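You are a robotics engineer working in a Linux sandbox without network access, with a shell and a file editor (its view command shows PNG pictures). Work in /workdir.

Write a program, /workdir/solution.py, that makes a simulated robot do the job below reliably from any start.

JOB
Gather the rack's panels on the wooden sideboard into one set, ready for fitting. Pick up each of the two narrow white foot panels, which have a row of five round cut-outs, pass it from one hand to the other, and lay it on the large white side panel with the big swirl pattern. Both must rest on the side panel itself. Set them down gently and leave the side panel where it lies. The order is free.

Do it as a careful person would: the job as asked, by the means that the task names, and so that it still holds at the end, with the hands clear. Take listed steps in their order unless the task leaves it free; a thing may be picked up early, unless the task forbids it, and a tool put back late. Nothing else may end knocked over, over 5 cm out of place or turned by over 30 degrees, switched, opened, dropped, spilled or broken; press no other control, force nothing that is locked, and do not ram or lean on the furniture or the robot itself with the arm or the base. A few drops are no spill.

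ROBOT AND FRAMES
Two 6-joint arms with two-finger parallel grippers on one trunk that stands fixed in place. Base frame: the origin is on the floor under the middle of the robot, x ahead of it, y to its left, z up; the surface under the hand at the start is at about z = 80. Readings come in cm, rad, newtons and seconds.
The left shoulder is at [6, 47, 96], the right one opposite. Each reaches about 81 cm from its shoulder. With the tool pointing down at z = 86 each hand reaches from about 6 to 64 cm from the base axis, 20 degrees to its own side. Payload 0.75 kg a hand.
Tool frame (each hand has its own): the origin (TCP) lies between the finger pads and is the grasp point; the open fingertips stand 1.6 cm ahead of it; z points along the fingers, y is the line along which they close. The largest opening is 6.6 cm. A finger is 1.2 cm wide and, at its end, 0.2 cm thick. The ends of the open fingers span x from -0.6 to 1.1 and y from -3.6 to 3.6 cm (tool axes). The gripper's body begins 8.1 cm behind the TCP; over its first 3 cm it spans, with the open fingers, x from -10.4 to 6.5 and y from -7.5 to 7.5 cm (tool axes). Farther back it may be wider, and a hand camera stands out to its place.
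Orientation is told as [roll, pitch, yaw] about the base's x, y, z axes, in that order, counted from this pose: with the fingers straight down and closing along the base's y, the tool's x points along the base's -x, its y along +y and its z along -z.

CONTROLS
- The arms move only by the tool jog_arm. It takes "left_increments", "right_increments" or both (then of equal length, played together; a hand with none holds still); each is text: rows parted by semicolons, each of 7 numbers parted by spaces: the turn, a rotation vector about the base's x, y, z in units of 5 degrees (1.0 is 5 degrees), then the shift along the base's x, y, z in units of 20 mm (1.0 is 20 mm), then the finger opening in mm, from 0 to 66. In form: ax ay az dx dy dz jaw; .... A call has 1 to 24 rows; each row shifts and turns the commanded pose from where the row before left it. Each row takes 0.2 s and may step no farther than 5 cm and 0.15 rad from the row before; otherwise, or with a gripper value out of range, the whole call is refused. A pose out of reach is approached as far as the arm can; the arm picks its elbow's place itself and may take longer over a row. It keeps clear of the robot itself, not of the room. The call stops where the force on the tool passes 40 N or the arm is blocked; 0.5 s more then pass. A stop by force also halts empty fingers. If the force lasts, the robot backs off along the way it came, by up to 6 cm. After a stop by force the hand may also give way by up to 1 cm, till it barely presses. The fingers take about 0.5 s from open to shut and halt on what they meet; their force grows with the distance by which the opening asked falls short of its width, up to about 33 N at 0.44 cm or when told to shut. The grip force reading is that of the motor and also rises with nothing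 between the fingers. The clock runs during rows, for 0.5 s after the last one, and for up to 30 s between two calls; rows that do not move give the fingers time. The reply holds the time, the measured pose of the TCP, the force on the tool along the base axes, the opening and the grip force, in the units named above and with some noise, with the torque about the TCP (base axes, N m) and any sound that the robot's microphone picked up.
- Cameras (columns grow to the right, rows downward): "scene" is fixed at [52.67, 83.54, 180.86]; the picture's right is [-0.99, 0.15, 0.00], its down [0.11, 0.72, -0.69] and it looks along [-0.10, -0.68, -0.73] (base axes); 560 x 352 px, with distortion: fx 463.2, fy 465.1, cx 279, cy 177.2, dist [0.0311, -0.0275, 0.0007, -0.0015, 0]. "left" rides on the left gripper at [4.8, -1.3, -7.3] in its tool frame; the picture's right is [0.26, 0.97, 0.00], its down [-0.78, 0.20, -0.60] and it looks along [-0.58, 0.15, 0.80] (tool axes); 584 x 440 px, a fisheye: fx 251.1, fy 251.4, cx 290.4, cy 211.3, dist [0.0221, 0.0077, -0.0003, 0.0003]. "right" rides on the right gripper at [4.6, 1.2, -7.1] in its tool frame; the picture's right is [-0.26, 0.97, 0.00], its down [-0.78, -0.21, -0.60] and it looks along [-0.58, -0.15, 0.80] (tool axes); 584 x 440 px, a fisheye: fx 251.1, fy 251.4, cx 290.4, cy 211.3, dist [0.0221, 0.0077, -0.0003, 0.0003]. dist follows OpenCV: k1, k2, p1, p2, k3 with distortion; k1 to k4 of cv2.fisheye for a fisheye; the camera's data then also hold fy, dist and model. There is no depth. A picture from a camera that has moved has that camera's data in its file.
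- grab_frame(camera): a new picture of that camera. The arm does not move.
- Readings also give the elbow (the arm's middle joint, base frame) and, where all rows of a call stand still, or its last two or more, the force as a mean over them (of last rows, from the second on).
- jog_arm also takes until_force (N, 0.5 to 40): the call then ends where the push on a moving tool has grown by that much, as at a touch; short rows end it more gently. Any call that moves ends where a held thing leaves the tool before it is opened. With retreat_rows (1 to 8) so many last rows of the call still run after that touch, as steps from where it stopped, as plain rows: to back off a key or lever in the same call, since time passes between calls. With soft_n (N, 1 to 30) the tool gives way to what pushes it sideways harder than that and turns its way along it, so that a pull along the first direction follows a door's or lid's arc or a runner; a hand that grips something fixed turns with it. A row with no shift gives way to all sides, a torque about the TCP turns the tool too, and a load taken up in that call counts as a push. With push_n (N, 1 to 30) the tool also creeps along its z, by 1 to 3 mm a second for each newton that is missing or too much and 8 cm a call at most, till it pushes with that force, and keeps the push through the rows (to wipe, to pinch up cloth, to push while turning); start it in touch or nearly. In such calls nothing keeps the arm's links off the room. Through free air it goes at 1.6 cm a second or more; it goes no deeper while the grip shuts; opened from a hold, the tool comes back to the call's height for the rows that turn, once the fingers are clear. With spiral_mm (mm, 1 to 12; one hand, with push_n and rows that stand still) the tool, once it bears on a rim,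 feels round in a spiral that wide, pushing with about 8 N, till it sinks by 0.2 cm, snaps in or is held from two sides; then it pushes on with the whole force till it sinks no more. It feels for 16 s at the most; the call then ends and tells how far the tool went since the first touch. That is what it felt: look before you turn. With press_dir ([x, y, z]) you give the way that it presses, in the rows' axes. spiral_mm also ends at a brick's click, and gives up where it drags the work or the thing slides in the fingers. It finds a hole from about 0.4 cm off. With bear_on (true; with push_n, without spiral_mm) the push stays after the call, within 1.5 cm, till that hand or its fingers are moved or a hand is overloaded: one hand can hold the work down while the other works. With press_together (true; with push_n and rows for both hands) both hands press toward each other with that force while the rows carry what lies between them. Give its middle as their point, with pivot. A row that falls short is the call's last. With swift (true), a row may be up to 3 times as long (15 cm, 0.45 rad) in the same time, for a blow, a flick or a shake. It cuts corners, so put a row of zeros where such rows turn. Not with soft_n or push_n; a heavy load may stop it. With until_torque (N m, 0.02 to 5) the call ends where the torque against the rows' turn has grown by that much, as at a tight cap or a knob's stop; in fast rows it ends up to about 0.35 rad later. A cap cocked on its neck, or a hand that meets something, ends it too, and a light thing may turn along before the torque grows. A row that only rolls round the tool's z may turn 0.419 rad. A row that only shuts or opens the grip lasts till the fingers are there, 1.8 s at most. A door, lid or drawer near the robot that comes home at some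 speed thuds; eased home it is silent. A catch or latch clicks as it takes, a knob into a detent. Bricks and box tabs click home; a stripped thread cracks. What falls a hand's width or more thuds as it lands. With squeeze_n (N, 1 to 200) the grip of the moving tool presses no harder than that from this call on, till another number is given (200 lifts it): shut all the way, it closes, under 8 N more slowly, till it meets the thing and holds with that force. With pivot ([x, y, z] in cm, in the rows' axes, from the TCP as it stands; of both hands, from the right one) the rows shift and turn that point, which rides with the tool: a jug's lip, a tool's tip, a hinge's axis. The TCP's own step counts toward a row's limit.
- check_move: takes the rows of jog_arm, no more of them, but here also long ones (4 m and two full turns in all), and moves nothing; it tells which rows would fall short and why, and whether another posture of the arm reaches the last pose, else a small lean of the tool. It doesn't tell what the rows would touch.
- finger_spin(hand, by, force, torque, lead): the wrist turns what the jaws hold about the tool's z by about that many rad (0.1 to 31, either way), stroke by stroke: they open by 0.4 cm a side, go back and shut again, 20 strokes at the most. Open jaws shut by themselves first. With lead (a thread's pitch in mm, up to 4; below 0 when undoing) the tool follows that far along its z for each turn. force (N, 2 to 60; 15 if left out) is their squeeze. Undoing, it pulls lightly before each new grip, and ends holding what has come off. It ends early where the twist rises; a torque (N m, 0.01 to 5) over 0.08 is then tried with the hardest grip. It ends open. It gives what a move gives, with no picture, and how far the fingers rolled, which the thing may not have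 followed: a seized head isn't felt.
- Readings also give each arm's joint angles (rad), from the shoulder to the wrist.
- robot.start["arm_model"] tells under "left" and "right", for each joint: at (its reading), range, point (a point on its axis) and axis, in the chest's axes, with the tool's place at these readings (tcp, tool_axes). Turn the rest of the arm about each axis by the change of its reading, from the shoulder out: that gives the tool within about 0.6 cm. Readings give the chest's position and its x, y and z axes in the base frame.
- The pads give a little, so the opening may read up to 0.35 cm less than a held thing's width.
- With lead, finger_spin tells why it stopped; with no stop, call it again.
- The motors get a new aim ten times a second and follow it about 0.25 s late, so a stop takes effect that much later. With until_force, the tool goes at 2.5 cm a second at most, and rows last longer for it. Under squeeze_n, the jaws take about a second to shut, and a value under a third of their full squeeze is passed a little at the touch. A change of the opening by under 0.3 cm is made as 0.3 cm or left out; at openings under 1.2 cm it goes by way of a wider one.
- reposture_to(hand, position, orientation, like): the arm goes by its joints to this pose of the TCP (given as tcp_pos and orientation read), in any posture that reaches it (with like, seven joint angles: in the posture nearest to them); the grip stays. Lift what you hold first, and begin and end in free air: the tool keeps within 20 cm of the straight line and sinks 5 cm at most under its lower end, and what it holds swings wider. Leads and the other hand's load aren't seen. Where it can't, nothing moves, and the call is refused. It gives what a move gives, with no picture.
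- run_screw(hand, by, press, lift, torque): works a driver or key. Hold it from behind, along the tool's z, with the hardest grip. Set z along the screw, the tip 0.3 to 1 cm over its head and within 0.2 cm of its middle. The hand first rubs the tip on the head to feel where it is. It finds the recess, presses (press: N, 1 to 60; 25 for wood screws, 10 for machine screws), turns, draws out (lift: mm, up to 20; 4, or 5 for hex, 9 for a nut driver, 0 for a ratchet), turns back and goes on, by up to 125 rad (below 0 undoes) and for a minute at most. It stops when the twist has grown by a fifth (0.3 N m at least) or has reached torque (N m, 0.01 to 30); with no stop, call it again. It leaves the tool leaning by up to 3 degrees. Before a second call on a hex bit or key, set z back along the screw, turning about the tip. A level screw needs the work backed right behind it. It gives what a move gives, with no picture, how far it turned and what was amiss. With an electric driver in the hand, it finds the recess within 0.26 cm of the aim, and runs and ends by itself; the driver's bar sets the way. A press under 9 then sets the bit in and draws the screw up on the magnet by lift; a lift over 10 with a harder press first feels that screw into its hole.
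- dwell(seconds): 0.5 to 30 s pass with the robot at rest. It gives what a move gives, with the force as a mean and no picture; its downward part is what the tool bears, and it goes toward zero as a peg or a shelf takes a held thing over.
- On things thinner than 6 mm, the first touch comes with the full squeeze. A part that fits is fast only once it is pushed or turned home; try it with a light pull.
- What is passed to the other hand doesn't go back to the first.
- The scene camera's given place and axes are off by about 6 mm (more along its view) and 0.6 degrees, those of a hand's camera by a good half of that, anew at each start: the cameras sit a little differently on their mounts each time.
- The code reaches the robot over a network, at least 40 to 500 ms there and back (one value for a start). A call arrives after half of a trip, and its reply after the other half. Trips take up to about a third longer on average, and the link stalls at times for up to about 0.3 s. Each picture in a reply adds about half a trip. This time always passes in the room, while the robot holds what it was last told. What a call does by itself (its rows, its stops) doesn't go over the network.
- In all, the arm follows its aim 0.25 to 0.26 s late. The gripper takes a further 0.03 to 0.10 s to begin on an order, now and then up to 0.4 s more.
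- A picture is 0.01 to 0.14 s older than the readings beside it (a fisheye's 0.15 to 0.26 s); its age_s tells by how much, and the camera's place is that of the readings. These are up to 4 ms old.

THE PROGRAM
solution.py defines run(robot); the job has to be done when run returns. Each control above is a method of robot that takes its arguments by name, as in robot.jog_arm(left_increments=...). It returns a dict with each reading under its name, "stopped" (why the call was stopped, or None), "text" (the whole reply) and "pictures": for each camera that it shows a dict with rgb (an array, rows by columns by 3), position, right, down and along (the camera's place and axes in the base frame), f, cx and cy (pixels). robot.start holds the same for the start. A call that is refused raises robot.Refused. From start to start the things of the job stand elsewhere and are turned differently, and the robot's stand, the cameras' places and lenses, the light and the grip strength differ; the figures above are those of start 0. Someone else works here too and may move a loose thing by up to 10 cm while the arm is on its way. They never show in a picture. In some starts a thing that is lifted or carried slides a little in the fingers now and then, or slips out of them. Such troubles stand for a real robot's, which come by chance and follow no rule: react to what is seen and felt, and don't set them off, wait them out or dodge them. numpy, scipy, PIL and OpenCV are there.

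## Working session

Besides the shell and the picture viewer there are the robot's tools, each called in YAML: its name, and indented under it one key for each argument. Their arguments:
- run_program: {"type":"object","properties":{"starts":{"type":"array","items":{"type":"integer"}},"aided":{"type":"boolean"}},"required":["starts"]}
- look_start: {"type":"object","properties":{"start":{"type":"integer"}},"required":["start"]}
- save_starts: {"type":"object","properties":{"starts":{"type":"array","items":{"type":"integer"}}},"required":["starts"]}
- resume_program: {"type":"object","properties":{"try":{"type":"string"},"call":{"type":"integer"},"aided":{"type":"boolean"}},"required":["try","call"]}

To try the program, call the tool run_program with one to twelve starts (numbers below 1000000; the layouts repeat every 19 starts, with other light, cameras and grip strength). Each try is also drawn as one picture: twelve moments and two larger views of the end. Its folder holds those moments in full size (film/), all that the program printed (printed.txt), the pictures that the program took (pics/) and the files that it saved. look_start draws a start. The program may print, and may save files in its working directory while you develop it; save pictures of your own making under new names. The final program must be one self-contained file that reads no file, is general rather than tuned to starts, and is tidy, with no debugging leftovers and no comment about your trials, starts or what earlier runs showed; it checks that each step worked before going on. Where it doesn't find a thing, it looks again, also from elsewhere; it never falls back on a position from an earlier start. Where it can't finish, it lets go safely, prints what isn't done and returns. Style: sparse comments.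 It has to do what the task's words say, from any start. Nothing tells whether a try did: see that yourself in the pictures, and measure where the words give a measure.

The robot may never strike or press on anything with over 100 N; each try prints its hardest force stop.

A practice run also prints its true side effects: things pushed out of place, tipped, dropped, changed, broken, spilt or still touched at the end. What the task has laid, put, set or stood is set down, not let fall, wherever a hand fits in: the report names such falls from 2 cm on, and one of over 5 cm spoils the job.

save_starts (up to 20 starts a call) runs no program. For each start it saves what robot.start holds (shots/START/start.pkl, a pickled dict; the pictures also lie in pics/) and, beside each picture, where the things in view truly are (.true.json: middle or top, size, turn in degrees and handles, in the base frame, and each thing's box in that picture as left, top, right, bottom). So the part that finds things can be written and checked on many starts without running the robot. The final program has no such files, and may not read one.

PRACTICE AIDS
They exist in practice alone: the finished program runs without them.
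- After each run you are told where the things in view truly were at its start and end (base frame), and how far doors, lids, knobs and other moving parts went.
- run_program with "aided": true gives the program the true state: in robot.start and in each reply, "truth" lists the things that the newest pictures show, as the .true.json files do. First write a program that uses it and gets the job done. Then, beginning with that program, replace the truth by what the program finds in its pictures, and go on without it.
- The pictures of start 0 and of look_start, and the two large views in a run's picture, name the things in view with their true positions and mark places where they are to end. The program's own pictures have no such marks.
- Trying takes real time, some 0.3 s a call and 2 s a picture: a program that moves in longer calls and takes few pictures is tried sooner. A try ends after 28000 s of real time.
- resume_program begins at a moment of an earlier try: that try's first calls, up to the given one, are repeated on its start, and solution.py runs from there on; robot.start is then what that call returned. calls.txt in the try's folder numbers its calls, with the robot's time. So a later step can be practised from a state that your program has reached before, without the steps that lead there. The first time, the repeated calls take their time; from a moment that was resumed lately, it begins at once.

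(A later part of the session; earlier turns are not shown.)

run_program:
  starts: [400,401,402,403,404,405,406,407,408,409]

```text
start 400: the program ran to its end; ended at 186 s after 110 calls; force stops 0; side effects: none; picture: runs/055_start400/film.png
truly, at the start (base frame, cm): white foot panel middle [53.0, 30.5, 81.4], turned 90.0 degrees; white side panel middle [53.0, 5.0, 81.5], turned -180.0 degrees; white foot panel middle [51.7, -33.2, 81.6], turned -61.0 degrees; blue liner cloth middle [53.0, -28.8, 80.1], its own corners [[66.2, -53.7, 80.1], [65.9, -5.6, 80.1], [40.1, -4.6, 80.1], [40.5, -52.6, 80.1]], 100% lying open; top sideboard drawer middle [47.4, -15.0, 63.1], slid to 0.0 (shut 0.0, open 28.8)
truly, at the end (base frame, cm): white foot panel middle [53.3, -2.4, 83.7], turned -89.0 degrees; white side panel middle [53.0, 5.1, 81.5], turned -180.0 degrees; white foot panel middle [53.4, 13.0, 83.6], turned 89.0 degrees; blue liner cloth middle [53.0, -28.8, 80.1], its own corners [[66.2, -53.6, 80.1], [65.9, -5.6, 80.1], [40.1, -4.6, 80.1], [40.4, -52.5, 80.1]], 100% lying open; tape measure middle [65.0, 48.1, 83.3], turned -180.0 degrees; desk lamp plug middle [73.8, -54.0, 93.0], turned -90.0 degrees; top sideboard drawer middle [47.4, -15.0, 63.1], slid to 0.0 (shut 0.0, open 28.8); desk lamp cord middle [71.0, -63.6, 81.7]; desk lamp middle [54.0, -71.0, 102.8], turned -120.0 degrees
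truly, parts that move: top sideboard drawer slides from 0 (shut) to 288 (open) mm: 0 at the start, 0 to 0 on the way, 0 at the end; left sideboard door turns from 0 (shut) to 108 (open) degrees: 0 at the start, 0 to 0 on the way, 0 at the end; desk lamp switch slides from 0 (shut) to 2 (open) mm: -0 at the start, -0 to -0 on the way, -0 at the end
Both foot panels lie on the side panel.

start 401: the program ran to its end; ended at 199 s after 110 calls; force stops 0; side effects: none; picture: runs/055_start401/film.png
truly, at the start (base frame, cm): white foot panel middle [48.0, 25.5, 81.4], turned 90.0 degrees; white side panel middle [48.0, 0.0, 81.5], turned -180.0 degrees; white foot panel middle [52.0, -44.8, 81.5], turned -65.0 degrees; blue liner cloth middle [48.0, -33.8, 80.1], its own corners [[61.2, -58.7, 80.1], [60.8, -10.6, 80.1], [35.1, -9.6, 80.1], [35.5, -57.6, 80.1]], 100% lying open; tape measure middle [60.0, 43.1, 83.3], turned -180.0 degrees
truly, at the end (base frame, cm): white foot panel middle [48.1, -7.7, 83.7], turned -91.0 degrees; white side panel middle [48.0, 0.0, 81.5], turned -180.0 degrees; white foot panel middle [48.3, 8.4, 83.6], turned 88.0 degrees; blue liner cloth middle [48.0, -33.8, 80.1], its own corners [[61.2, -58.7, 80.1], [60.9, -10.6, 80.1], [35.1, -9.6, 80.1], [35.5, -57.6, 80.1]], 100% lying open; tape measure middle [60.0, 43.1, 83.3], turned -180.0 degrees; desk lamp plug middle [68.8, -59.0, 93.0], turned -90.0 degrees; top sideboard drawer middle [42.4, -20.0, 63.1], slid to 0.0 (shut 0.0, open 28.8); desk lamp cord middle [66.0, -68.6, 81.7]; desk lamp middle [49.0, -76.0, 102.8], turned -120.0 degrees
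truly, parts that move: top sideboard drawer slides from 0 (shut) to 288 (open) mm: 0 at the start, 0 to 0 on the way, 0 at the end; left sideboard door turns from 0 (shut) to 108 (open) degrees: 0 at the start, 0 to 0 on the way, 0 at the end; right sideboard door turns from 0 (shut) to 108 (open) degrees: 0 at the start, 0 to 0 on the way, 0 at the end
Both foot panels lie on the side panel.

start 402: the program ran to its end; ended at 153 s after 90 calls; force stops 0; side effects: none; picture: runs/055_start402/film.png
truly, at the start (base frame, cm): white foot panel middle [53.0, 25.5, 81.4], turned 90.0 degrees; white side panel middle [53.0, 0.0, 81.5], turned 180.0 degrees; white foot panel middle [47.3, -33.1, 81.5], turned -123.0 degrees; blue liner cloth middle [53.0, -33.9, 80.1], its own corners [[66.2, -58.6, 80.1], [65.8, -10.7, 80.1], [40.1, -9.7, 80.1], [40.5, -57.6, 80.1]], 100% lying open; tape measure middle [65.0, 43.0, 83.3], turned 180.0 degrees
truly, at the end (base frame, cm): white foot panel middle [53.5, -8.6, 83.7], turned -90.0 degrees; white side panel middle [52.9, -0.1, 81.5], turned -180.0 degrees; white foot panel middle [47.3, -32.7, 81.7], turned -122.0 degrees; blue liner cloth middle [55.0, -31.8, 80.2], its own corners [[72.0, -42.5, 80.1], [65.8, -10.7, 80.1], [40.1, -9.8, 80.1], [50.4, -55.6, 80.1]], 85% lying open; tape measure middle [65.0, 43.0, 83.3], turned 180.0 degrees; desk lamp plug middle [73.8, -59.0, 93.0], turned -90.0 degrees; top sideboard drawer middle [47.4, -20.0, 63.1], slid to 0.0 (shut 0.0, open 28.8); desk lamp cord middle [71.0, -68.7, 81.7]; desk lamp middle [54.0, -76.0, 102.8], turned -120.0 degrees
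truly, parts that move: top sideboard drawer slides from 0 (shut) to 288 (open) mm: 0 at the start, 0 to 0 on the way, 0 at the end; left sideboard door turns from 0 (shut) to 108 (open) degrees: 0 at the start, 0 to 0 on the way, 0 at the end
Not done (the cloth clings to the foot panel): 1 of the 2 foot panels still to be laid.

start 403: the program ran to its end; ended at 190 s after 113 calls; force stops 0; side effects: none; picture: runs/055_start403/film.png
truly, at the start (base frame, cm): white foot panel middle [54.2, 32.9, 81.4], turned 93.0 degrees; white side panel middle [53.0, 5.0, 81.5], turned 180.0 degrees; white foot panel middle [47.7, -34.8, 81.5], turned 27.0 degrees; blue liner cloth middle [53.0, -28.9, 80.1], its own corners [[66.2, -53.7, 80.1], [65.8, -5.7, 80.1], [40.1, -4.6, 80.1], [40.4, -52.6, 80.1]], 100% lying open; top sideboard drawer middle [47.4, -15.0, 63.1], slid to 0.0 (shut 0.0, open 28.8)
truly, at the end (base frame, cm): white foot panel middle [52.9, -2.6, 83.7], turned -91.0 degrees; white side panel middle [52.9, 5.0, 81.5], turned 180.0 degrees; white foot panel middle [53.0, 11.9, 83.6], turned -90.0 degrees; blue liner cloth middle [53.0, -28.9, 80.1], its own corners [[66.2, -53.7, 80.1], [65.8, -5.7, 80.1], [40.1, -4.6, 80.1], [40.4, -52.6, 80.1]], 100% lying open; tape measure middle [65.0, 48.0, 83.3], turned 180.0 degrees; desk lamp plug middle [73.8, -54.0, 93.0], turned -90.0 degrees; top sideboard drawer middle [47.4, -15.0, 63.1], slid to 0.0 (shut 0.0, open 28.8); desk lamp cord middle [71.0, -63.7, 81.7]; desk lamp middle [54.0, -71.0, 102.8], turned -120.0 degrees
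truly, parts that move: top sideboard drawer slides from 0 (shut) to 288 (open) mm: 0 at the start, 0 to 0 on the way, 0 at the end; left sideboard door turns from 0 (shut) to 108 (open) degrees: 0 at the start, 0 to 0 on the way, 0 at the end
Both foot panels lie on the side panel.

start 404: the program ran to its end; ended at 193 s after 111 calls; force stops 0; side effects: none; picture: runs/055_start404/film.png
truly, at the start (base frame, cm): white foot panel middle [48.0, 25.5, 81.4], turned 90.0 degrees; white side panel middle [48.0, 0.0, 81.5], turned -180.0 degrees; white foot panel middle [43.0, -29.4, 81.5], turned 76.0 degrees; blue liner cloth middle [48.0, -33.8, 80.1], its own corners [[61.2, -58.7, 80.1], [60.8, -10.6, 80.1], [35.1, -9.7, 80.1], [35.5, -57.6, 80.1]], 100% lying open; top sideboard drawer middle [42.4, -20.0, 63.1], slid to 0.0 (shut 0.0, open 28.8)
truly, at the end (base frame, cm): white foot panel middle [48.3, -7.7, 83.7], turned -90.0 degrees; white side panel middle [48.1, 0.1, 81.5], turned -180.0 degrees; white foot panel middle [48.5, 7.3, 83.6], turned -90.0 degrees; blue liner cloth middle [48.0, -33.8, 80.1], its own corners [[61.2, -58.6, 80.1], [60.9, -10.6, 80.1], [35.1, -9.6, 80.1], [35.4, -57.5, 80.1]], 100% lying open; tape measure middle [60.0, 43.1, 83.3], turned -180.0 degrees; desk lamp plug middle [68.8, -59.0, 93.0], turned -90.0 degrees; top sideboard drawer middle [42.4, -20.0, 63.1], slid to 0.0 (shut 0.0, open 28.8); desk lamp cord middle [66.0, -68.6, 81.7]; desk lamp middle [49.0, -76.0, 102.8], turned -120.0 degrees
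truly, parts that move: top sideboard drawer slides from 0 (shut) to 288 (open) mm: 0 at the start, 0 to 0 on the way, 0 at the end; left sideboard door turns from 0 (shut) to 108 (open) degrees: 0 at the start, 0 to 0 on the way, 0 at the end
Both foot panels lie on the side panel.

start 405: the program ran to its end; ended at 198 s after 111 calls; force stops 0; side effects: none; picture: runs/055_start405/film.png
truly, at the start (base frame, cm): white foot panel middle [44.6, 30.3, 81.4], turned 88.0 degrees; white side panel middle [48.0, 5.0, 81.5], turned -180.0 degrees; white foot panel middle [41.5, -25.5, 81.5], turned 78.0 degrees; blue liner cloth middle [48.0, -28.8, 80.1], its own corners [[61.2, -53.7, 80.1], [60.8, -5.6, 80.1], [35.1, -4.6, 80.1], [35.5, -52.6, 80.1]], 100% lying open; tape measure middle [60.0, 48.1, 83.3], turned -180.0 degrees
truly, at the end (base frame, cm): white foot panel middle [48.4, -3.0, 83.7], turned -90.0 degrees; white side panel middle [48.0, 5.0, 81.5], turned -179.0 degrees; white foot panel middle [48.4, 12.1, 83.6], turned -90.0 degrees; blue liner cloth middle [48.0, -28.8, 80.1], its own corners [[61.2, -53.7, 80.1], [60.9, -5.6, 80.1], [35.1, -4.6, 80.1], [35.5, -52.6, 80.1]], 100% lying open; tape measure middle [60.0, 48.1, 83.3], turned -180.0 degrees; desk lamp cord middle [66.0, -63.6, 81.7]; desk lamp middle [49.0, -71.0, 102.8], turned -120.0 degrees
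truly, parts that move: top sideboard drawer slides from 0 (shut) to 288 (open) mm: 0 at the start, 0 to 0 on the way, 0 at the end; left sideboard door turns from 0 (shut) to 108 (open) degrees: 0 at the start, 0 to 0 on the way, 0 at the end
Both foot panels lie on the side panel.

start 406: the program ran to its end; ended at 193 s after 112 calls; force stops 0; side effects: none; picture: runs/055_start406/film.png
truly, at the start (base frame, cm): white foot panel middle [49.5, 30.8, 81.4], turned -87.0 degrees; white side panel middle [48.0, 5.0, 81.5], turned 180.0 degrees; white foot panel middle [43.3, -30.5, 81.5], turned 80.0 degrees; blue liner cloth middle [48.0, -28.9, 80.1], its own corners [[61.2, -53.7, 80.1], [60.9, -5.7, 80.1], [35.1, -4.6, 80.1], [35.4, -52.6, 80.1]], 100% lying open; top sideboard drawer middle [42.4, -15.0, 63.1], slid to 0.0 (shut 0.0, open 28.8)
truly, at the end (base frame, cm): white foot panel middle [48.3, -1.6, 83.7], turned 88.0 degrees; white side panel middle [48.0, 5.0, 81.5], turned -180.0 degrees; white foot panel middle [48.3, 12.6, 83.6], turned -92.0 degrees; blue liner cloth middle [48.0, -28.9, 80.1], its own corners [[61.2, -53.7, 80.1], [60.9, -5.7, 80.1], [35.1, -4.6, 80.1], [35.4, -52.6, 80.1]], 100% lying open; tape measure middle [60.0, 48.0, 83.3], turned 180.0 degrees; desk lamp plug middle [68.8, -54.0, 93.0], turned -90.0 degrees; top sideboard drawer middle [42.4, -15.0, 63.1], slid to 0.0 (shut 0.0, open 28.8); desk lamp cord middle [66.0, -63.7, 81.7]; desk lamp middle [49.0, -71.0, 102.8], turned -120.0 degrees
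truly, parts that move: top sideboard drawer slides from 0 (shut) to 288 (open) mm: 0 at the start, 0 to 0 on the way, 0 at the end; left sideboard door turns from 0 (shut) to 108 (open) degrees: 0 at the start, 0 to 0 on the way, 0 at the end
Both foot panels lie on the side panel.

start 407: the program ran to its end; ended at 217 s after 110 calls; force stops 0; side effects: none; picture: runs/055_start407/film.png
truly, at the start (base frame, cm): white foot panel middle [52.1, 30.5, 81.4], turned 90.0 degrees; white side panel middle [48.0, 0.0, 81.5], turned -180.0 degrees; white foot panel middle [49.4, -29.7, 81.6], turned 89.0 degrees; blue liner cloth middle [48.0, -33.8, 80.1], its own corners [[61.2, -58.7, 80.1], [60.9, -10.6, 80.1], [35.1, -9.6, 80.1], [35.5, -57.6, 80.1]], 100% lying open; top sideboard drawer middle [42.4, -20.0, 63.1], slid to 0.0 (shut 0.0, open 28.8); tape measure middle [60.0, 43.1, 83.3], turned -180.0 degrees
truly, at the end (base frame, cm): white foot panel middle [47.9, -7.7, 83.7], turned -92.0 degrees; white side panel middle [48.0, 0.0, 81.5], turned -180.0 degrees; white foot panel middle [48.3, 7.1, 83.6], turned -91.0 degrees; blue liner cloth middle [48.0, -33.7, 80.1], its own corners [[61.1, -58.6, 80.1], [60.9, -10.6, 80.1], [35.1, -9.6, 80.1], [35.4, -57.4, 80.1]], 100% lying open; tape measure middle [60.0, 43.1, 83.3], turned -180.0 degrees; desk lamp plug middle [68.8, -59.0, 93.0], turned -90.0 degrees; top sideboard drawer middle [42.4, -20.0, 63.1], slid to 0.0 (shut 0.0, open 28.8); desk lamp cord middle [66.0, -68.6, 81.7]; desk lamp middle [49.0, -76.0, 102.8], turned -120.0 degrees
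truly, parts that move: top sideboard drawer slides from 0 (shut) to 288 (open) mm: 0 at the start, 0 to 0 on the way, 0 at the end; left sideboard door turns from 0 (shut) to 108 (open) degrees: 0 at the start, 0 to 0 on the way, 0 at the end; middle sideboard drawer slides from 0 (shut) to 288 (open) mm: 0 at the start, 0 to 0 on the way, 0 at the end
Both foot panels lie on the side panel.

start 408: the program ran to its end; ended at 205 s after 111 calls; force stops 0; side effects: none; picture: runs/055_start408/film.png
truly, at the start (base frame, cm): white foot panel middle [49.1, 29.7, 81.4], turned -91.0 degrees; white side panel middle [53.0, 0.0, 81.5], turned -180.0 degrees; white foot panel middle [46.4, -39.5, 81.5], turned -51.0 degrees; blue liner cloth middle [53.0, -33.9, 80.1], its own corners [[66.2, -58.7, 80.1], [65.9, -10.7, 80.1], [40.2, -9.6, 80.1], [40.4, -57.6, 80.1]], 100% lying open; tape measure middle [65.0, 43.0, 83.3], turned 180.0 degrees
truly, at the end (base frame, cm): white foot panel middle [53.2, -6.9, 83.7], turned 88.0 degrees; white side panel middle [52.9, -0.1, 81.5], turned -180.0 degrees; white foot panel middle [53.0, 8.1, 83.6], turned 89.0 degrees; blue liner cloth middle [53.0, -33.8, 80.1], its own corners [[66.2, -58.7, 80.1], [65.9, -10.7, 80.1], [40.2, -9.6, 80.1], [40.4, -57.6, 80.1]], 100% lying open; tape measure middle [65.0, 43.0, 83.3], turned 180.0 degrees; desk lamp plug middle [73.8, -59.0, 93.0], turned -90.0 degrees; top sideboard drawer middle [47.4, -20.0, 63.1], slid to 0.0 (shut 0.0, open 28.8); desk lamp cord middle [71.0, -68.7, 81.7]; desk lamp middle [54.0, -76.0, 102.8], turned -120.0 degrees
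truly, parts that move: top sideboard drawer slides from 0 (shut) to 288 (open) mm: 0 at the start, 0 to 0 on the way, 0 at the end; left sideboard door turns from 0 (shut) to 108 (open) degrees: 0 at the start, 0 to 0 on the way, 0 at the end; desk lamp switch slides from 0 (shut) to 2 (open) mm: -0 at the start, -0 to -0 on the way, -0 at the end; right sideboard door turns from 0 (shut) to 108 (open) degrees: 0 at the start, 0 to 0 on the way, 0 at the end
Both foot panels lie on the side panel.

start 409: the program ran to its end; ended at 210 s after 111 calls; force stops 0; side effects: none; picture: runs/055_start409/film.png
truly, at the start (base frame, cm): white foot panel middle [51.7, 35.4, 81.4], turned 88.0 degrees; white side panel middle [48.0, 5.0, 81.5], turned 180.0 degrees; white foot panel middle [45.8, -36.2, 81.6], turned 80.0 degrees; blue liner cloth middle [48.0, -28.8, 80.1], its own corners [[61.2, -53.6, 80.1], [60.8, -5.6, 80.1], [35.1, -4.7, 80.1], [35.5, -52.6, 80.1]], 100% lying open; top sideboard drawer middle [42.4, -15.0, 63.1], slid to 0.0 (shut 0.0, open 28.8)
truly, at the end (base frame, cm): white foot panel middle [48.2, -3.0, 83.7], turned -90.0 degrees; white side panel middle [48.1, 5.2, 81.5], turned -180.0 degrees; white foot panel middle [48.6, 12.1, 83.6], turned -90.0 degrees; blue liner cloth middle [48.0, -28.8, 80.1], its own corners [[61.2, -53.6, 80.1], [60.8, -5.6, 80.1], [35.1, -4.6, 80.1], [35.5, -52.6, 80.1]], 100% lying open; tape measure middle [60.0, 48.0, 83.3], turned 180.0 degrees; desk lamp plug middle [68.8, -54.0, 93.0], turned -90.0 degrees; top sideboard drawer middle [42.4, -15.0, 63.1], slid to 0.0 (shut 0.0, open 28.8); desk lamp cord middle [66.0, -63.7, 81.7]; desk lamp middle [49.0, -71.0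, 102.8], turned -120.0 degrees
truly, parts that move: top sideboard drawer slides from 0 (shut) to 288 (open) mm: 0 at the start, 0 to 0 on the way, 0 at the end; left sideboard door turns from 0 (shut) to 108 (open) degrees: 0 at the start, 0 to 0 on the way, 0 at the end; desk lamp switch slides from 0 (shut) to 2 (open) mm: -0 at the start, -0 to -0 on the way, -0 at the end
Both foot panels lie on the side panel.
```

run_program:
  starts: [410,411,412,413,414,415,416,417,418]

```text
start 410: the program ran to its end; ended at 182 s after 112 calls; force stops 0; side effects: none; picture: runs/056_start410/film.png
truly, at the start (base frame, cm): white foot panel middle [48.0, 35.5, 81.4], turned 90.0 degrees; white side panel middle [48.0, 10.0, 81.5], turned -180.0 degrees; white foot panel middle [50.3, -28.8, 81.5], turned 125.0 degrees; blue liner cloth middle [48.0, -23.8, 80.1], its own corners [[61.2, -48.7, 80.1], [60.9, -0.7, 80.1], [35.2, 0.4, 80.1], [35.5, -47.6, 80.1]], 100% lying open; top sideboard drawer middle [42.4, -10.0, 63.1], slid to 0.0 (shut 0.0, open 28.8); desk lamp plug middle [68.8, -49.0, 93.0], turned -90.0 degrees
truly, at the end (base frame, cm): white foot panel middle [47.9, 2.4, 83.7], turned -91.0 degrees; white side panel middle [47.9, 10.0, 81.5], turned -180.0 degrees; white foot panel middle [48.5, 17.1, 83.6], turned -90.0 degrees; blue liner cloth middle [48.0, -23.8, 80.1], its own corners [[61.2, -48.7, 80.1], [60.9, -0.7, 80.1], [35.2, 0.4, 80.1], [35.5, -47.6, 80.1]], 100% lying open; tape measure middle [60.0, 53.1, 83.3], turned -180.0 degrees; desk lamp plug middle [68.8, -49.0, 93.0], turned -90.0 degrees; top sideboard drawer middle [42.4, -10.0, 63.1], slid to 0.0 (shut 0.0, open 28.8); desk lamp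 cord middle [66.0, -58.6, 81.7]; desk lamp middle [49.0, -66.0, 102.8], turned -120.0 degrees
truly, parts that move: top sideboard drawer slides from 0 (shut) to 288 (open) mm: 0 at the start, 0 to 0 on the way, 0 at the end; left sideboard door turns from 0 (shut) to 108 (open) degrees: 0 at the start, 0 to 0 on the way, 0 at the end
Both foot panels lie on the side panel.

start 411: the program ran to its end; ended at 195 s after 111 calls; force stops 0; side effects: none; picture: runs/056_start411/film.png
truly, at the start (base frame, cm): white foot panel middle [53.0, 25.5, 81.4], turned 90.0 degrees; white side panel middle [53.0, 0.0, 81.5], turned -180.0 degrees; white foot panel middle [58.2, -36.9, 81.5], turned 146.0 degrees; blue liner cloth middle [53.0, -33.9, 80.1], its own corners [[66.2, -58.7, 80.1], [65.8, -10.7, 80.1], [40.1, -9.7, 80.1], [40.4, -57.6, 80.1]], 100% lying open; top sideboard drawer middle [47.4, -20.0, 63.1], slid to 0.0 (shut 0.0, open 28.8)
truly, at the end (base frame, cm): white foot panel middle [53.3, -7.6, 83.7], turned -91.0 degrees; white side panel middle [53.0, 0.1, 81.5], turned -180.0 degrees; white foot panel middle [53.2, 7.5, 83.6], turned -92.0 degrees; blue liner cloth middle [53.0, -33.9, 80.1], its own corners [[66.2, -58.7, 80.1], [65.8, -10.7, 80.1], [40.1, -9.6, 80.1], [40.5, -57.6, 80.1]], 100% lying open; tape measure middle [65.0, 43.0, 83.3], turned 180.0 degrees; desk lamp plug middle [73.8, -59.0, 93.0], turned -90.0 degrees; top sideboard drawer middle [47.4, -20.0, 63.1], slid to 0.0 (shut 0.0, open 28.8); desk lamp cord middle [71.0, -68.7, 81.7]; desk lamp middle [54.0, -76.0, 102.8], turned -120.0 degrees
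truly, parts that move: top sideboard drawer slides from 0 (shut) to 288 (open) mm: 0 at the start, 0 to 0 on the way, 0 at the end; left sideboard door turns from 0 (shut) to 108 (open) degrees: 0 at the start, 0 to 0 on the way, 0 at the end; desk lamp switch slides from 0 (shut) to 2 (open) mm: -0 at the start, -0 to -0 on the way, -0 at the end
Both foot panels lie on the side panel.

start 412: the program ran to its end; ended at 213 s after 115 calls; force stops 0; side effects: none; picture: runs/056_start412/film.png
truly, at the start (base frame, cm): white foot panel middle [45.3, 33.6, 81.4], turned 82.0 degrees; white side panel middle [48.0, 5.0, 81.5], turned 180.0 degrees; white foot panel middle [37.9, -34.9, 81.5], turned 24.0 degrees; blue liner cloth middle [48.0, -28.9, 80.1], its own corners [[61.2, -53.7, 80.1], [60.8, -5.7, 80.1], [35.1, -4.7, 80.1], [35.4, -52.6, 80.1]], 100% lying open; top sideboard drawer middle [42.4, -15.0, 63.1], slid to 0.0 (shut 0.0, open 28.8)
truly, at the end (base frame, cm): white foot panel middle [48.2, -2.7, 83.7], turned -90.0 degrees; white side panel middle [47.9, 4.9, 81.5], turned -180.0 degrees; white foot panel middle [48.0, 12.3, 83.6], turned -92.0 degrees; blue liner cloth middle [48.0, -28.9, 80.1], its own corners [[61.2, -53.7, 80.1], [60.8, -5.7, 80.1], [35.1, -4.6, 80.1], [35.5, -52.6, 80.1]], 100% lying open; tape measure middle [60.0, 48.0, 83.3], turned 180.0 degrees; desk lamp plug middle [68.8, -54.0, 93.0], turned -90.0 degrees; top sideboard drawer middle [42.4, -15.0, 63.1], slid to 0.0 (shut 0.0, open 28.8); desk lamp cord middle [66.0, -63.7, 81.7]; desk lamp middle [49.0, -71.0, 102.8], turned -120.0 degrees
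truly, parts that move: top sideboard drawer slides from 0 (shut) to 288 (open) mm: 0 at the start, 0 to 0 on the way, 0 at the end; left sideboard door turns from 0 (shut) to 108 (open) degrees: 0 at the start, 0 to 0 on the way, 0 at the end
Both foot panels lie on the side panel.

start 413: the program ran to its end; ended at 191 s after 113 calls; force stops 0; side effects: none; picture: runs/056_start413/film.png
truly, at the start (base frame, cm): white foot panel middle [48.0, 35.5, 81.4], turned 90.0 degrees; white side panel middle [48.0, 10.0, 81.5], turned -180.0 degrees; white foot panel middle [50.0, -21.5, 81.6], turned -97.0 degrees; blue liner cloth middle [48.0, -23.9, 80.1], its own corners [[61.2, -48.7, 80.1], [60.8, -0.7, 80.1], [35.1, 0.3, 80.1], [35.4, -47.6, 80.1]], 100% lying open; top sideboard drawer middle [42.4, -10.0, 63.1], slid to 0.0 (shut 0.0, open 28.8)
truly, at the end (base frame, cm): white foot panel middle [48.3, 2.6, 83.7], turned -90.0 degrees; white side panel middle [48.0, 9.9, 81.5], turned -180.0 degrees; white foot panel middle [48.3, 17.8, 83.6], turned 88.0 degrees; blue liner cloth middle [48.0, -23.8, 80.1], its own corners [[61.2, -48.6, 80.1], [60.8, -0.6, 80.1], [35.1, 0.4, 80.1], [35.4, -47.5, 80.1]], 100% lying open; tape measure middle [60.0, 53.0, 83.3], turned 180.0 degrees; desk lamp plug middle [68.8, -49.0, 93.0], turned -90.0 degrees; top sideboard drawer middle [42.4, -10.0, 63.1], slid to 0.0 (shut 0.0, open 28.8); desk lamp cord middle [66.0, -58.7, 81.7]; desk lamp middle [49.0, -66.0, 102.8], turned -120.0 degrees
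truly, parts that move: top sideboard drawer slides from 0 (shut) to 288 (open) mm: 0 at the start, 0 to 0 on the way, 0 at the end; left sideboard door turns from 0 (shut) to 108 (open) degrees: 0 at the start, 0 to 0 on the way, 0 at the end
Both foot panels lie on the side panel.

start 414: the program ran to its end; ended at 190 s after 110 calls; force stops 0; side effects: none; picture: runs/056_start414/film.png
truly, at the start (base frame, cm): white foot panel middle [51.8, 33.6, 81.4], turned 76.0 degrees; white side panel middle [53.0, 5.0, 81.5], turned -180.0 degrees; white foot panel middle [53.5, -36.5, 81.6], turned 102.0 degrees; blue liner cloth middle [53.0, -28.9, 80.1], its own corners [[66.2, -53.7, 80.1], [65.8, -5.7, 80.1], [40.1, -4.7, 80.1], [40.4, -52.6, 80.1]], 100% lying open; top sideboard drawer middle [47.4, -15.0, 63.1], slid to 0.0 (shut 0.0, open 28.8)
truly, at the end (base frame, cm): white foot panel middle [53.2, -2.9, 83.7], turned -90.0 degrees; white side panel middle [53.0, 5.0, 81.5], turned 180.0 degrees; white foot panel middle [52.9, 12.3, 83.6], turned -91.0 degrees; blue liner cloth middle [53.0, -28.9, 80.1], its own corners [[66.2, -53.7, 80.1], [65.9, -5.7, 80.1], [40.1, -4.6, 80.1], [40.4, -52.6, 80.1]], 100% lying open; tape measure middle [65.0, 48.0, 83.3], turned 180.0 degrees; desk lamp plug middle [73.8, -54.0, 93.0], turned -90.0 degrees; desk lamp cord middle [71.0, -63.7, 81.7]; desk lamp middle [54.0, -71.0, 102.8], turned -120.0 degrees
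truly, parts that move: top sideboard drawer slides from 0 (shut) to 288 (open) mm: 0 at the start, 0 to 0 on the way, 0 at the end; left sideboard door turns from 0 (shut) to 108 (open) degrees: 0 at the start, 0 to 0 on the way, 0 at the end; desk lamp switch slides from 0 (shut) to 2 (open) mm: -0 at the start, -0 to -0 on the way, -0 at the end
Both foot panels lie on the side panel.

start 415: the program ran to its end; ended at 192 s after 110 calls; force stops 0; side effects: none; picture: runs/056_start415/film.png
truly, at the start (base frame, cm): white foot panel middle [48.0, 25.5, 81.4], turned 90.0 degrees; white side panel middle [48.0, 0.0, 81.5], turned 180.0 degrees; white foot panel middle [45.5, -33.3, 81.6], turned 107.0 degrees; blue liner cloth middle [48.0, -33.9, 80.1], its own corners [[61.2, -58.7, 80.1], [60.8, -10.7, 80.1], [35.1, -9.6, 80.1], [35.4, -57.6, 80.1]], 100% lying open; top sideboard drawer middle [42.4, -20.0, 63.1], slid to 0.0 (shut 0.0, open 28.8); tape measure middle [60.0, 43.0, 83.3], turned 180.0 degrees
truly, at the end (base frame, cm): white foot panel middle [47.8, -7.7, 83.7], turned -91.0 degrees; white side panel middle [48.0, 0.0, 81.5], turned -180.0 degrees; white foot panel middle [48.2, 7.6, 83.6], turned -92.0 degrees; blue liner cloth middle [48.0, -33.8, 80.1], its own corners [[61.2, -58.7, 80.1], [60.9, -10.7, 80.1], [35.1, -9.6, 80.1], [35.4, -57.6, 80.1]], 100% lying open; tape measure middle [60.0, 43.0, 83.3], turned 180.0 degrees; desk lamp plug middle [68.8, -59.0, 93.0], turned -90.0 degrees; top sideboard drawer middle [42.4, -20.0, 63.1], slid to 0.0 (shut 0.0, open 28.8); desk lamp cord middle [66.0, -68.7, 81.7]; desk lamp middle [49.0, -76.0, 102.8], turned -120.0 degrees
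truly, parts that move: top sideboard drawer slides from 0 (shut) to 288 (open) mm: 0 at the start, 0 to 0 on the way, 0 at the end; left sideboard door turns from 0 (shut) to 108 (open) degrees: 0 at the start, 0 to 0 on the way, 0 at the end
Both foot panels lie on the side panel.

start 416: the program ran to its end; ended at 231 s after 128 calls; force stops 1, the hardest at 40 N; side effects: none; picture: runs/056_start416/film.png
truly, at the start (base frame, cm): white foot panel middle [45.7, 39.4, 81.4], turned -91.0 degrees; white side panel middle [48.0, 10.0, 81.5], turned -180.0 degrees; white foot panel middle [45.3, -23.9, 81.5], turned 51.0 degrees; blue liner cloth middle [48.0, -23.8, 80.1], its own corners [[61.2, -48.6, 80.1], [60.8, -0.6, 80.1], [35.1, 0.4, 80.1], [35.5, -47.6, 80.1]], 100% lying open; tape measure middle [60.0, 53.1, 83.3], turned -180.0 degrees; top sideboard drawer middle [42.4, -10.0, 63.1], slid to 0.0 (shut 0.0, open 28.8)
truly, at the end (base frame, cm): white foot panel middle [48.1, 3.1, 83.7], turned 89.0 degrees; white side panel middle [48.0, 10.0, 81.5], turned 180.0 degrees; white foot panel middle [48.2, 17.2, 83.6], turned -90.0 degrees; blue liner cloth middle [48.0, -23.8, 80.1], its own corners [[61.2, -48.6, 80.1], [60.9, -0.6, 80.1], [35.1, 0.4, 80.1], [35.5, -47.6, 80.1]], 100% lying open; tape measure middle [60.0, 53.1, 83.3], turned -180.0 degrees; desk lamp plug middle [68.8, -49.0, 93.0], turned -90.0 degrees; top sideboard drawer middle [42.4, -10.0, 63.1], slid to 0.0 (shut 0.0, open 28.8); desk lamp cord middle [66.0, -58.6, 81.7]; desk lamp middle [49.0, -66.0, 102.8], turned -120.0 degrees
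truly, parts that move: top sideboard drawer slides from 0 (shut) to 288 (open) mm: 0 at the start, 0 to 0 on the way, 0 at the end; left sideboard door turns from 0 (shut) to 108 (open) degrees: 0 at the start, 0 to 0 on the way, 0 at the end; middle sideboard drawer slides from 0 (shut) to 288 (open) mm: 0 at the start, 0 to 0 on the way, 0 at the end
Trying again: the right arm stopped: stopped in row 2 (right hand): the force on the tool passed its limit at 40 N (the readings are from after the stop); the commanded pose is now the measured one
Both foot panels lie on the side panel.

start 417: the program ran to its end; ended at 199 s after 114 calls; force stops 0; side effects: none; picture: runs/056_start417/film.png
truly, at the start (base frame, cm): white foot panel middle [41.7, 36.7, 81.4], turned -162.0 degrees; white side panel middle [48.0, 0.0, 81.5], turned -180.0 degrees; white foot panel middle [51.6, -33.5, 81.5], turned -108.0 degrees; blue liner cloth middle [48.0, -33.9, 80.1], its own corners [[61.2, -58.7, 80.1], [60.8, -10.7, 80.1], [35.1, -9.6, 80.1], [35.4, -57.6, 80.1]], 100% lying open
truly, at the end (base frame, cm): white foot panel middle [48.4, -6.7, 83.7], turned 89.0 degrees; white side panel middle [48.0, 0.0, 81.5], turned -180.0 degrees; white foot panel middle [47.9, 8.3, 83.6], turned 90.0 degrees; blue liner cloth middle [48.0, -33.9, 80.1], its own corners [[61.2, -58.7, 80.1], [60.8, -10.7, 80.1], [35.1, -9.6, 80.1], [35.4, -57.6, 80.1]], 100% lying open; tape measure middle [60.0, 43.0, 83.3], turned 180.0 degrees; desk lamp plug middle [68.8, -59.0, 93.0], turned -90.0 degrees; top sideboard drawer middle [42.4, -20.0, 63.1], slid to 0.0 (shut 0.0, open 28.8); desk lamp cord middle [66.0, -68.7, 81.7]; desk lamp middle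 [49.0, -76.0, 102.8], turned -120.0 degrees
truly, parts that move: top sideboard drawer slides from 0 (shut) to 288 (open) mm: 0 at the start, 0 to 0 on the way, 0 at the end
Both foot panels lie on the side panel.

start 418: the program ran to its end; ended at 196 s after 110 calls; force stops 0; side effects: none; picture: runs/056_start418/film.png
truly, at the start (base frame, cm): white foot panel middle [48.0, 30.5, 81.4], turned 90.0 degrees; white side panel middle [48.0, 5.0, 81.5], turned 180.0 degrees; white foot panel middle [53.8, -35.5, 81.5], turned 141.0 degrees; blue liner cloth middle [48.0, -28.9, 80.1], its own corners [[61.2, -53.7, 80.1], [60.8, -5.7, 80.1], [35.1, -4.7, 80.1], [35.4, -52.6, 80.1]], 100% lying open; top sideboard drawer middle [42.4, -15.0, 63.1], slid to 0.0 (shut 0.0, open 28.8)
truly, at the end (base frame, cm): white foot panel middle [47.8, -2.7, 83.7], turned -91.0 degrees; white side panel middle [48.0, 5.0, 81.5], turned 180.0 degrees; white foot panel middle [48.3, 12.1, 83.6], turned -91.0 degrees; blue liner cloth middle [48.0, -28.8, 80.1], its own corners [[61.1, -53.7, 80.1], [60.8, -5.7, 80.1], [35.1, -4.6, 80.1], [35.4, -52.5, 80.1]], 100% lying open; tape measure middle [60.0, 48.0, 83.3], turned 180.0 degrees; desk lamp plug middle [68.8, -54.0, 93.0], turned -90.0 degrees; desk lamp cord middle [66.0, -63.7, 81.7]; desk lamp middle [49.0, -71.0, 102.8], turned -120.0 degrees
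truly, parts that move: top sideboard drawer slides from 0 (shut) to 288 (open) mm: 0 at the start, 0 to 0 on the way, 0 at the end; left sideboard door turns from 0 (shut) to 108 (open) degrees: 0 at the start, 0 to 0 on the way, 0 at the end; desk lamp switch slides from 0 (shut) to 2 (open) mm: -0 at the start, -0 to -0 on the way, -0 at the end
Both foot panels lie on the side panel.
```

View /workdir/runs/055_start403/film.png

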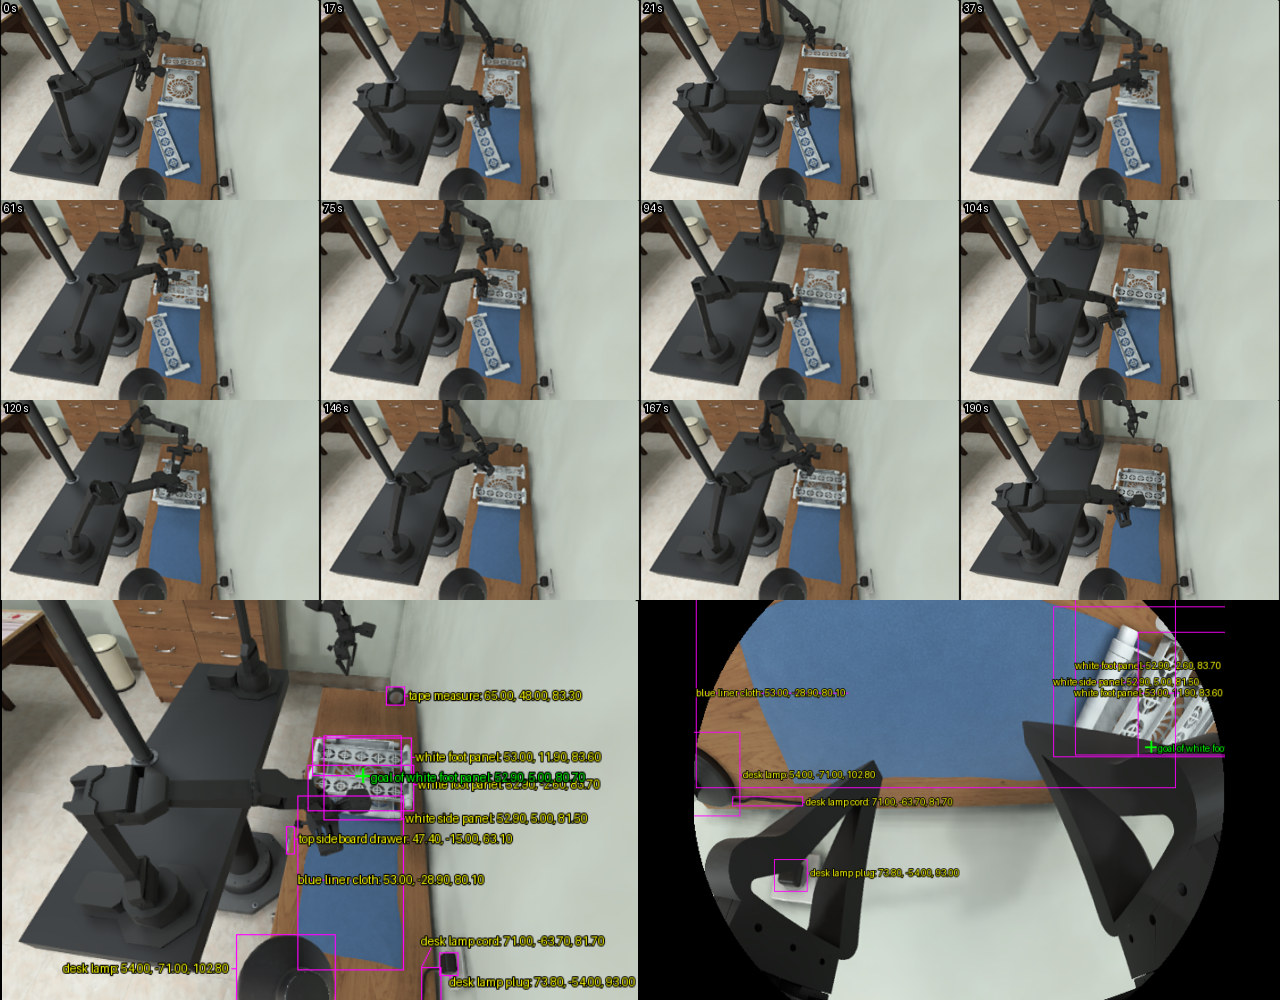

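```bash
cd /workdir && cmp solution.py tmp/final_v2.py && echo same && wc -l solution.py && ls runs | tail -25 && ls runs/056_start416 && cat runs/056_start416/printed.txt && cut -c1-260 runs/056_start416/calls.txt | head -150
```

```text
same
893 solution.py
053_start231
053_start79
054_start136
054_start174
054_start231
054_start79
055_start400
055_start401
055_start402
055_start403
055_start404
055_start405
055_start406
055_start407
055_start408
055_start409
056_start410
056_start411
056_start412
056_start413
056_start414
056_start415
056_start416
056_start417
056_start418
calls.txt
film
film.png
pics
printed.txt
solution.py
Trying again: the right arm stopped: stopped in row 2 (right hand): the force on the tool passed its limit at 40 N (the readings are from after the stop); the commanded pose is now the measured one
Both foot panels lie on the side panel.
1 3.2 s jog_arm
2 5.8 s jog_arm
3 6.0 s grab_frame
4 8.5 s jog_arm
5 8.7 s grab_frame
6 11.4 s jog_arm
7 11.6 s grab_frame
8 13.7 s jog_arm
9 13.9 s grab_frame
10 15.8 s jog_arm
11 16.0 s grab_frame
12 17.6 s jog_arm
13 19.3 s jog_arm
14 19.5 s grab_frame
15 20.0 s grab_frame
16 22.3 s jog_arm
17 22.5 s grab_frame
18 28.0 s jog_arm
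19 28.3 s grab_frame
20 31.3 s jog_arm
21 31.5 s grab_frame
22 34.3 s jog_arm
23 34.5 s grab_frame
24 36.6 s jog_arm
25 36.9 s grab_frame
26 38.6 s jog_arm
27 38.9 s grab_frame
28 40.4 s jog_arm
29 42.1 s jog_arm
30 42.3 s grab_frame
31 43.9 s jog_arm
32 45.6 s jog_arm
33 47.6 s jog_arm
34 49.3 s jog_arm
35 52.8 s jog_arm
36 53.0 s grab_frame
37 58.8 s jog_arm
38 59.0 s grab_frame
39 62.5 s jog_arm
40 62.7 s grab_frame
41 67.5 s jog_arm
42 67.8 s grab_frame
43 71.6 s jog_arm
44 71.8 s grab_frame
45 76.3 s jog_arm
46 76.5 s grab_frame
47 80.2 s jog_arm
48 82.3 s jog_arm
49 84.2 s jog_arm
50 86.0 s jog_arm
51 89.1 s jog_arm
52 91.6 s jog_arm
53 91.8 s grab_frame
54 96.4 s jog_arm
55 97.8 s jog_arm
56 98.0 s grab_frame
57 102.4 s jog_arm
58 102.6 s grab_frame
59 105.4 s jog_arm
60 105.6 s grab_frame
61 107.7 s jog_arm
62 107.9 s grab_frame
63 109.9 s jog_arm
64 110.1 s grab_frame
65 111.6 s jog_arm
66 112.7 s jog_arm
67 113.8 s jog_arm
68 115.3 s jog_arm
69 117.4 s jog_arm
70 119.1 s jog_arm
71 122.2 s jog_arm
72 123.3 s jog_arm
73 123.5 s grab_frame
74 127.5 s jog_arm
75 127.7 s grab_frame
76 130.5 s jog_arm
77 130.7 s grab_frame
78 132.9 s jog_arm
79 133.1 s grab_frame
80 134.8 s jog_arm
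81 135.1 s grab_frame
82 136.5 s jog_arm
83 138.2 s jog_arm
84 138.4 s grab_frame
85 139.0 s grab_frame
86 141.3 s jog_arm
87 141.5 s grab_frame
88 147.2 s jog_arm
89 149.2 s jog_arm
90 149.5 s grab_frame
91 154.0 s jog_arm
92 154.2 s grab_frame
93 157.1 s jog_arm
94 157.4 s grab_frame
95 159.4 s jog_arm
96 159.7 s grab_frame
97 161.6 s jog_arm
98 161.8 s grab_frame
99 163.3 s jog_arm
100 164.9 s jog_arm
101 165.2 s grab_frame
102 166.6 s jog_arm
103 169.1 s jog_arm
104 171.0 s jog_arm
105 172.7 s jog_arm
106 175.4 s jog_arm
107 175.6 s grab_frame
108 181.2 s jog_arm
109 181.4 s grab_frame
110 185.6 s jog_arm
111 185.8 s grab_frame
112 192.0 s jog_arm
113 192.2 s grab_frame
114 198.2 s jog_arm
115 198.4 s grab_frame
116 204.1 s jog_arm
117 204.3 s grab_frame
118 208.6 s jog_arm
119 210.7 s jog_arm
120 212.4 s jog_arm
121 214.1 s jog_arm
122 217.1 s jog_arm
123 219.0 s jog_arm
124 219.2 s grab_frame
125 223.8 s jog_arm
126 226.2 s jog_arm
127 226.4 s grab_frame
128 231.1 s jog_arm
```

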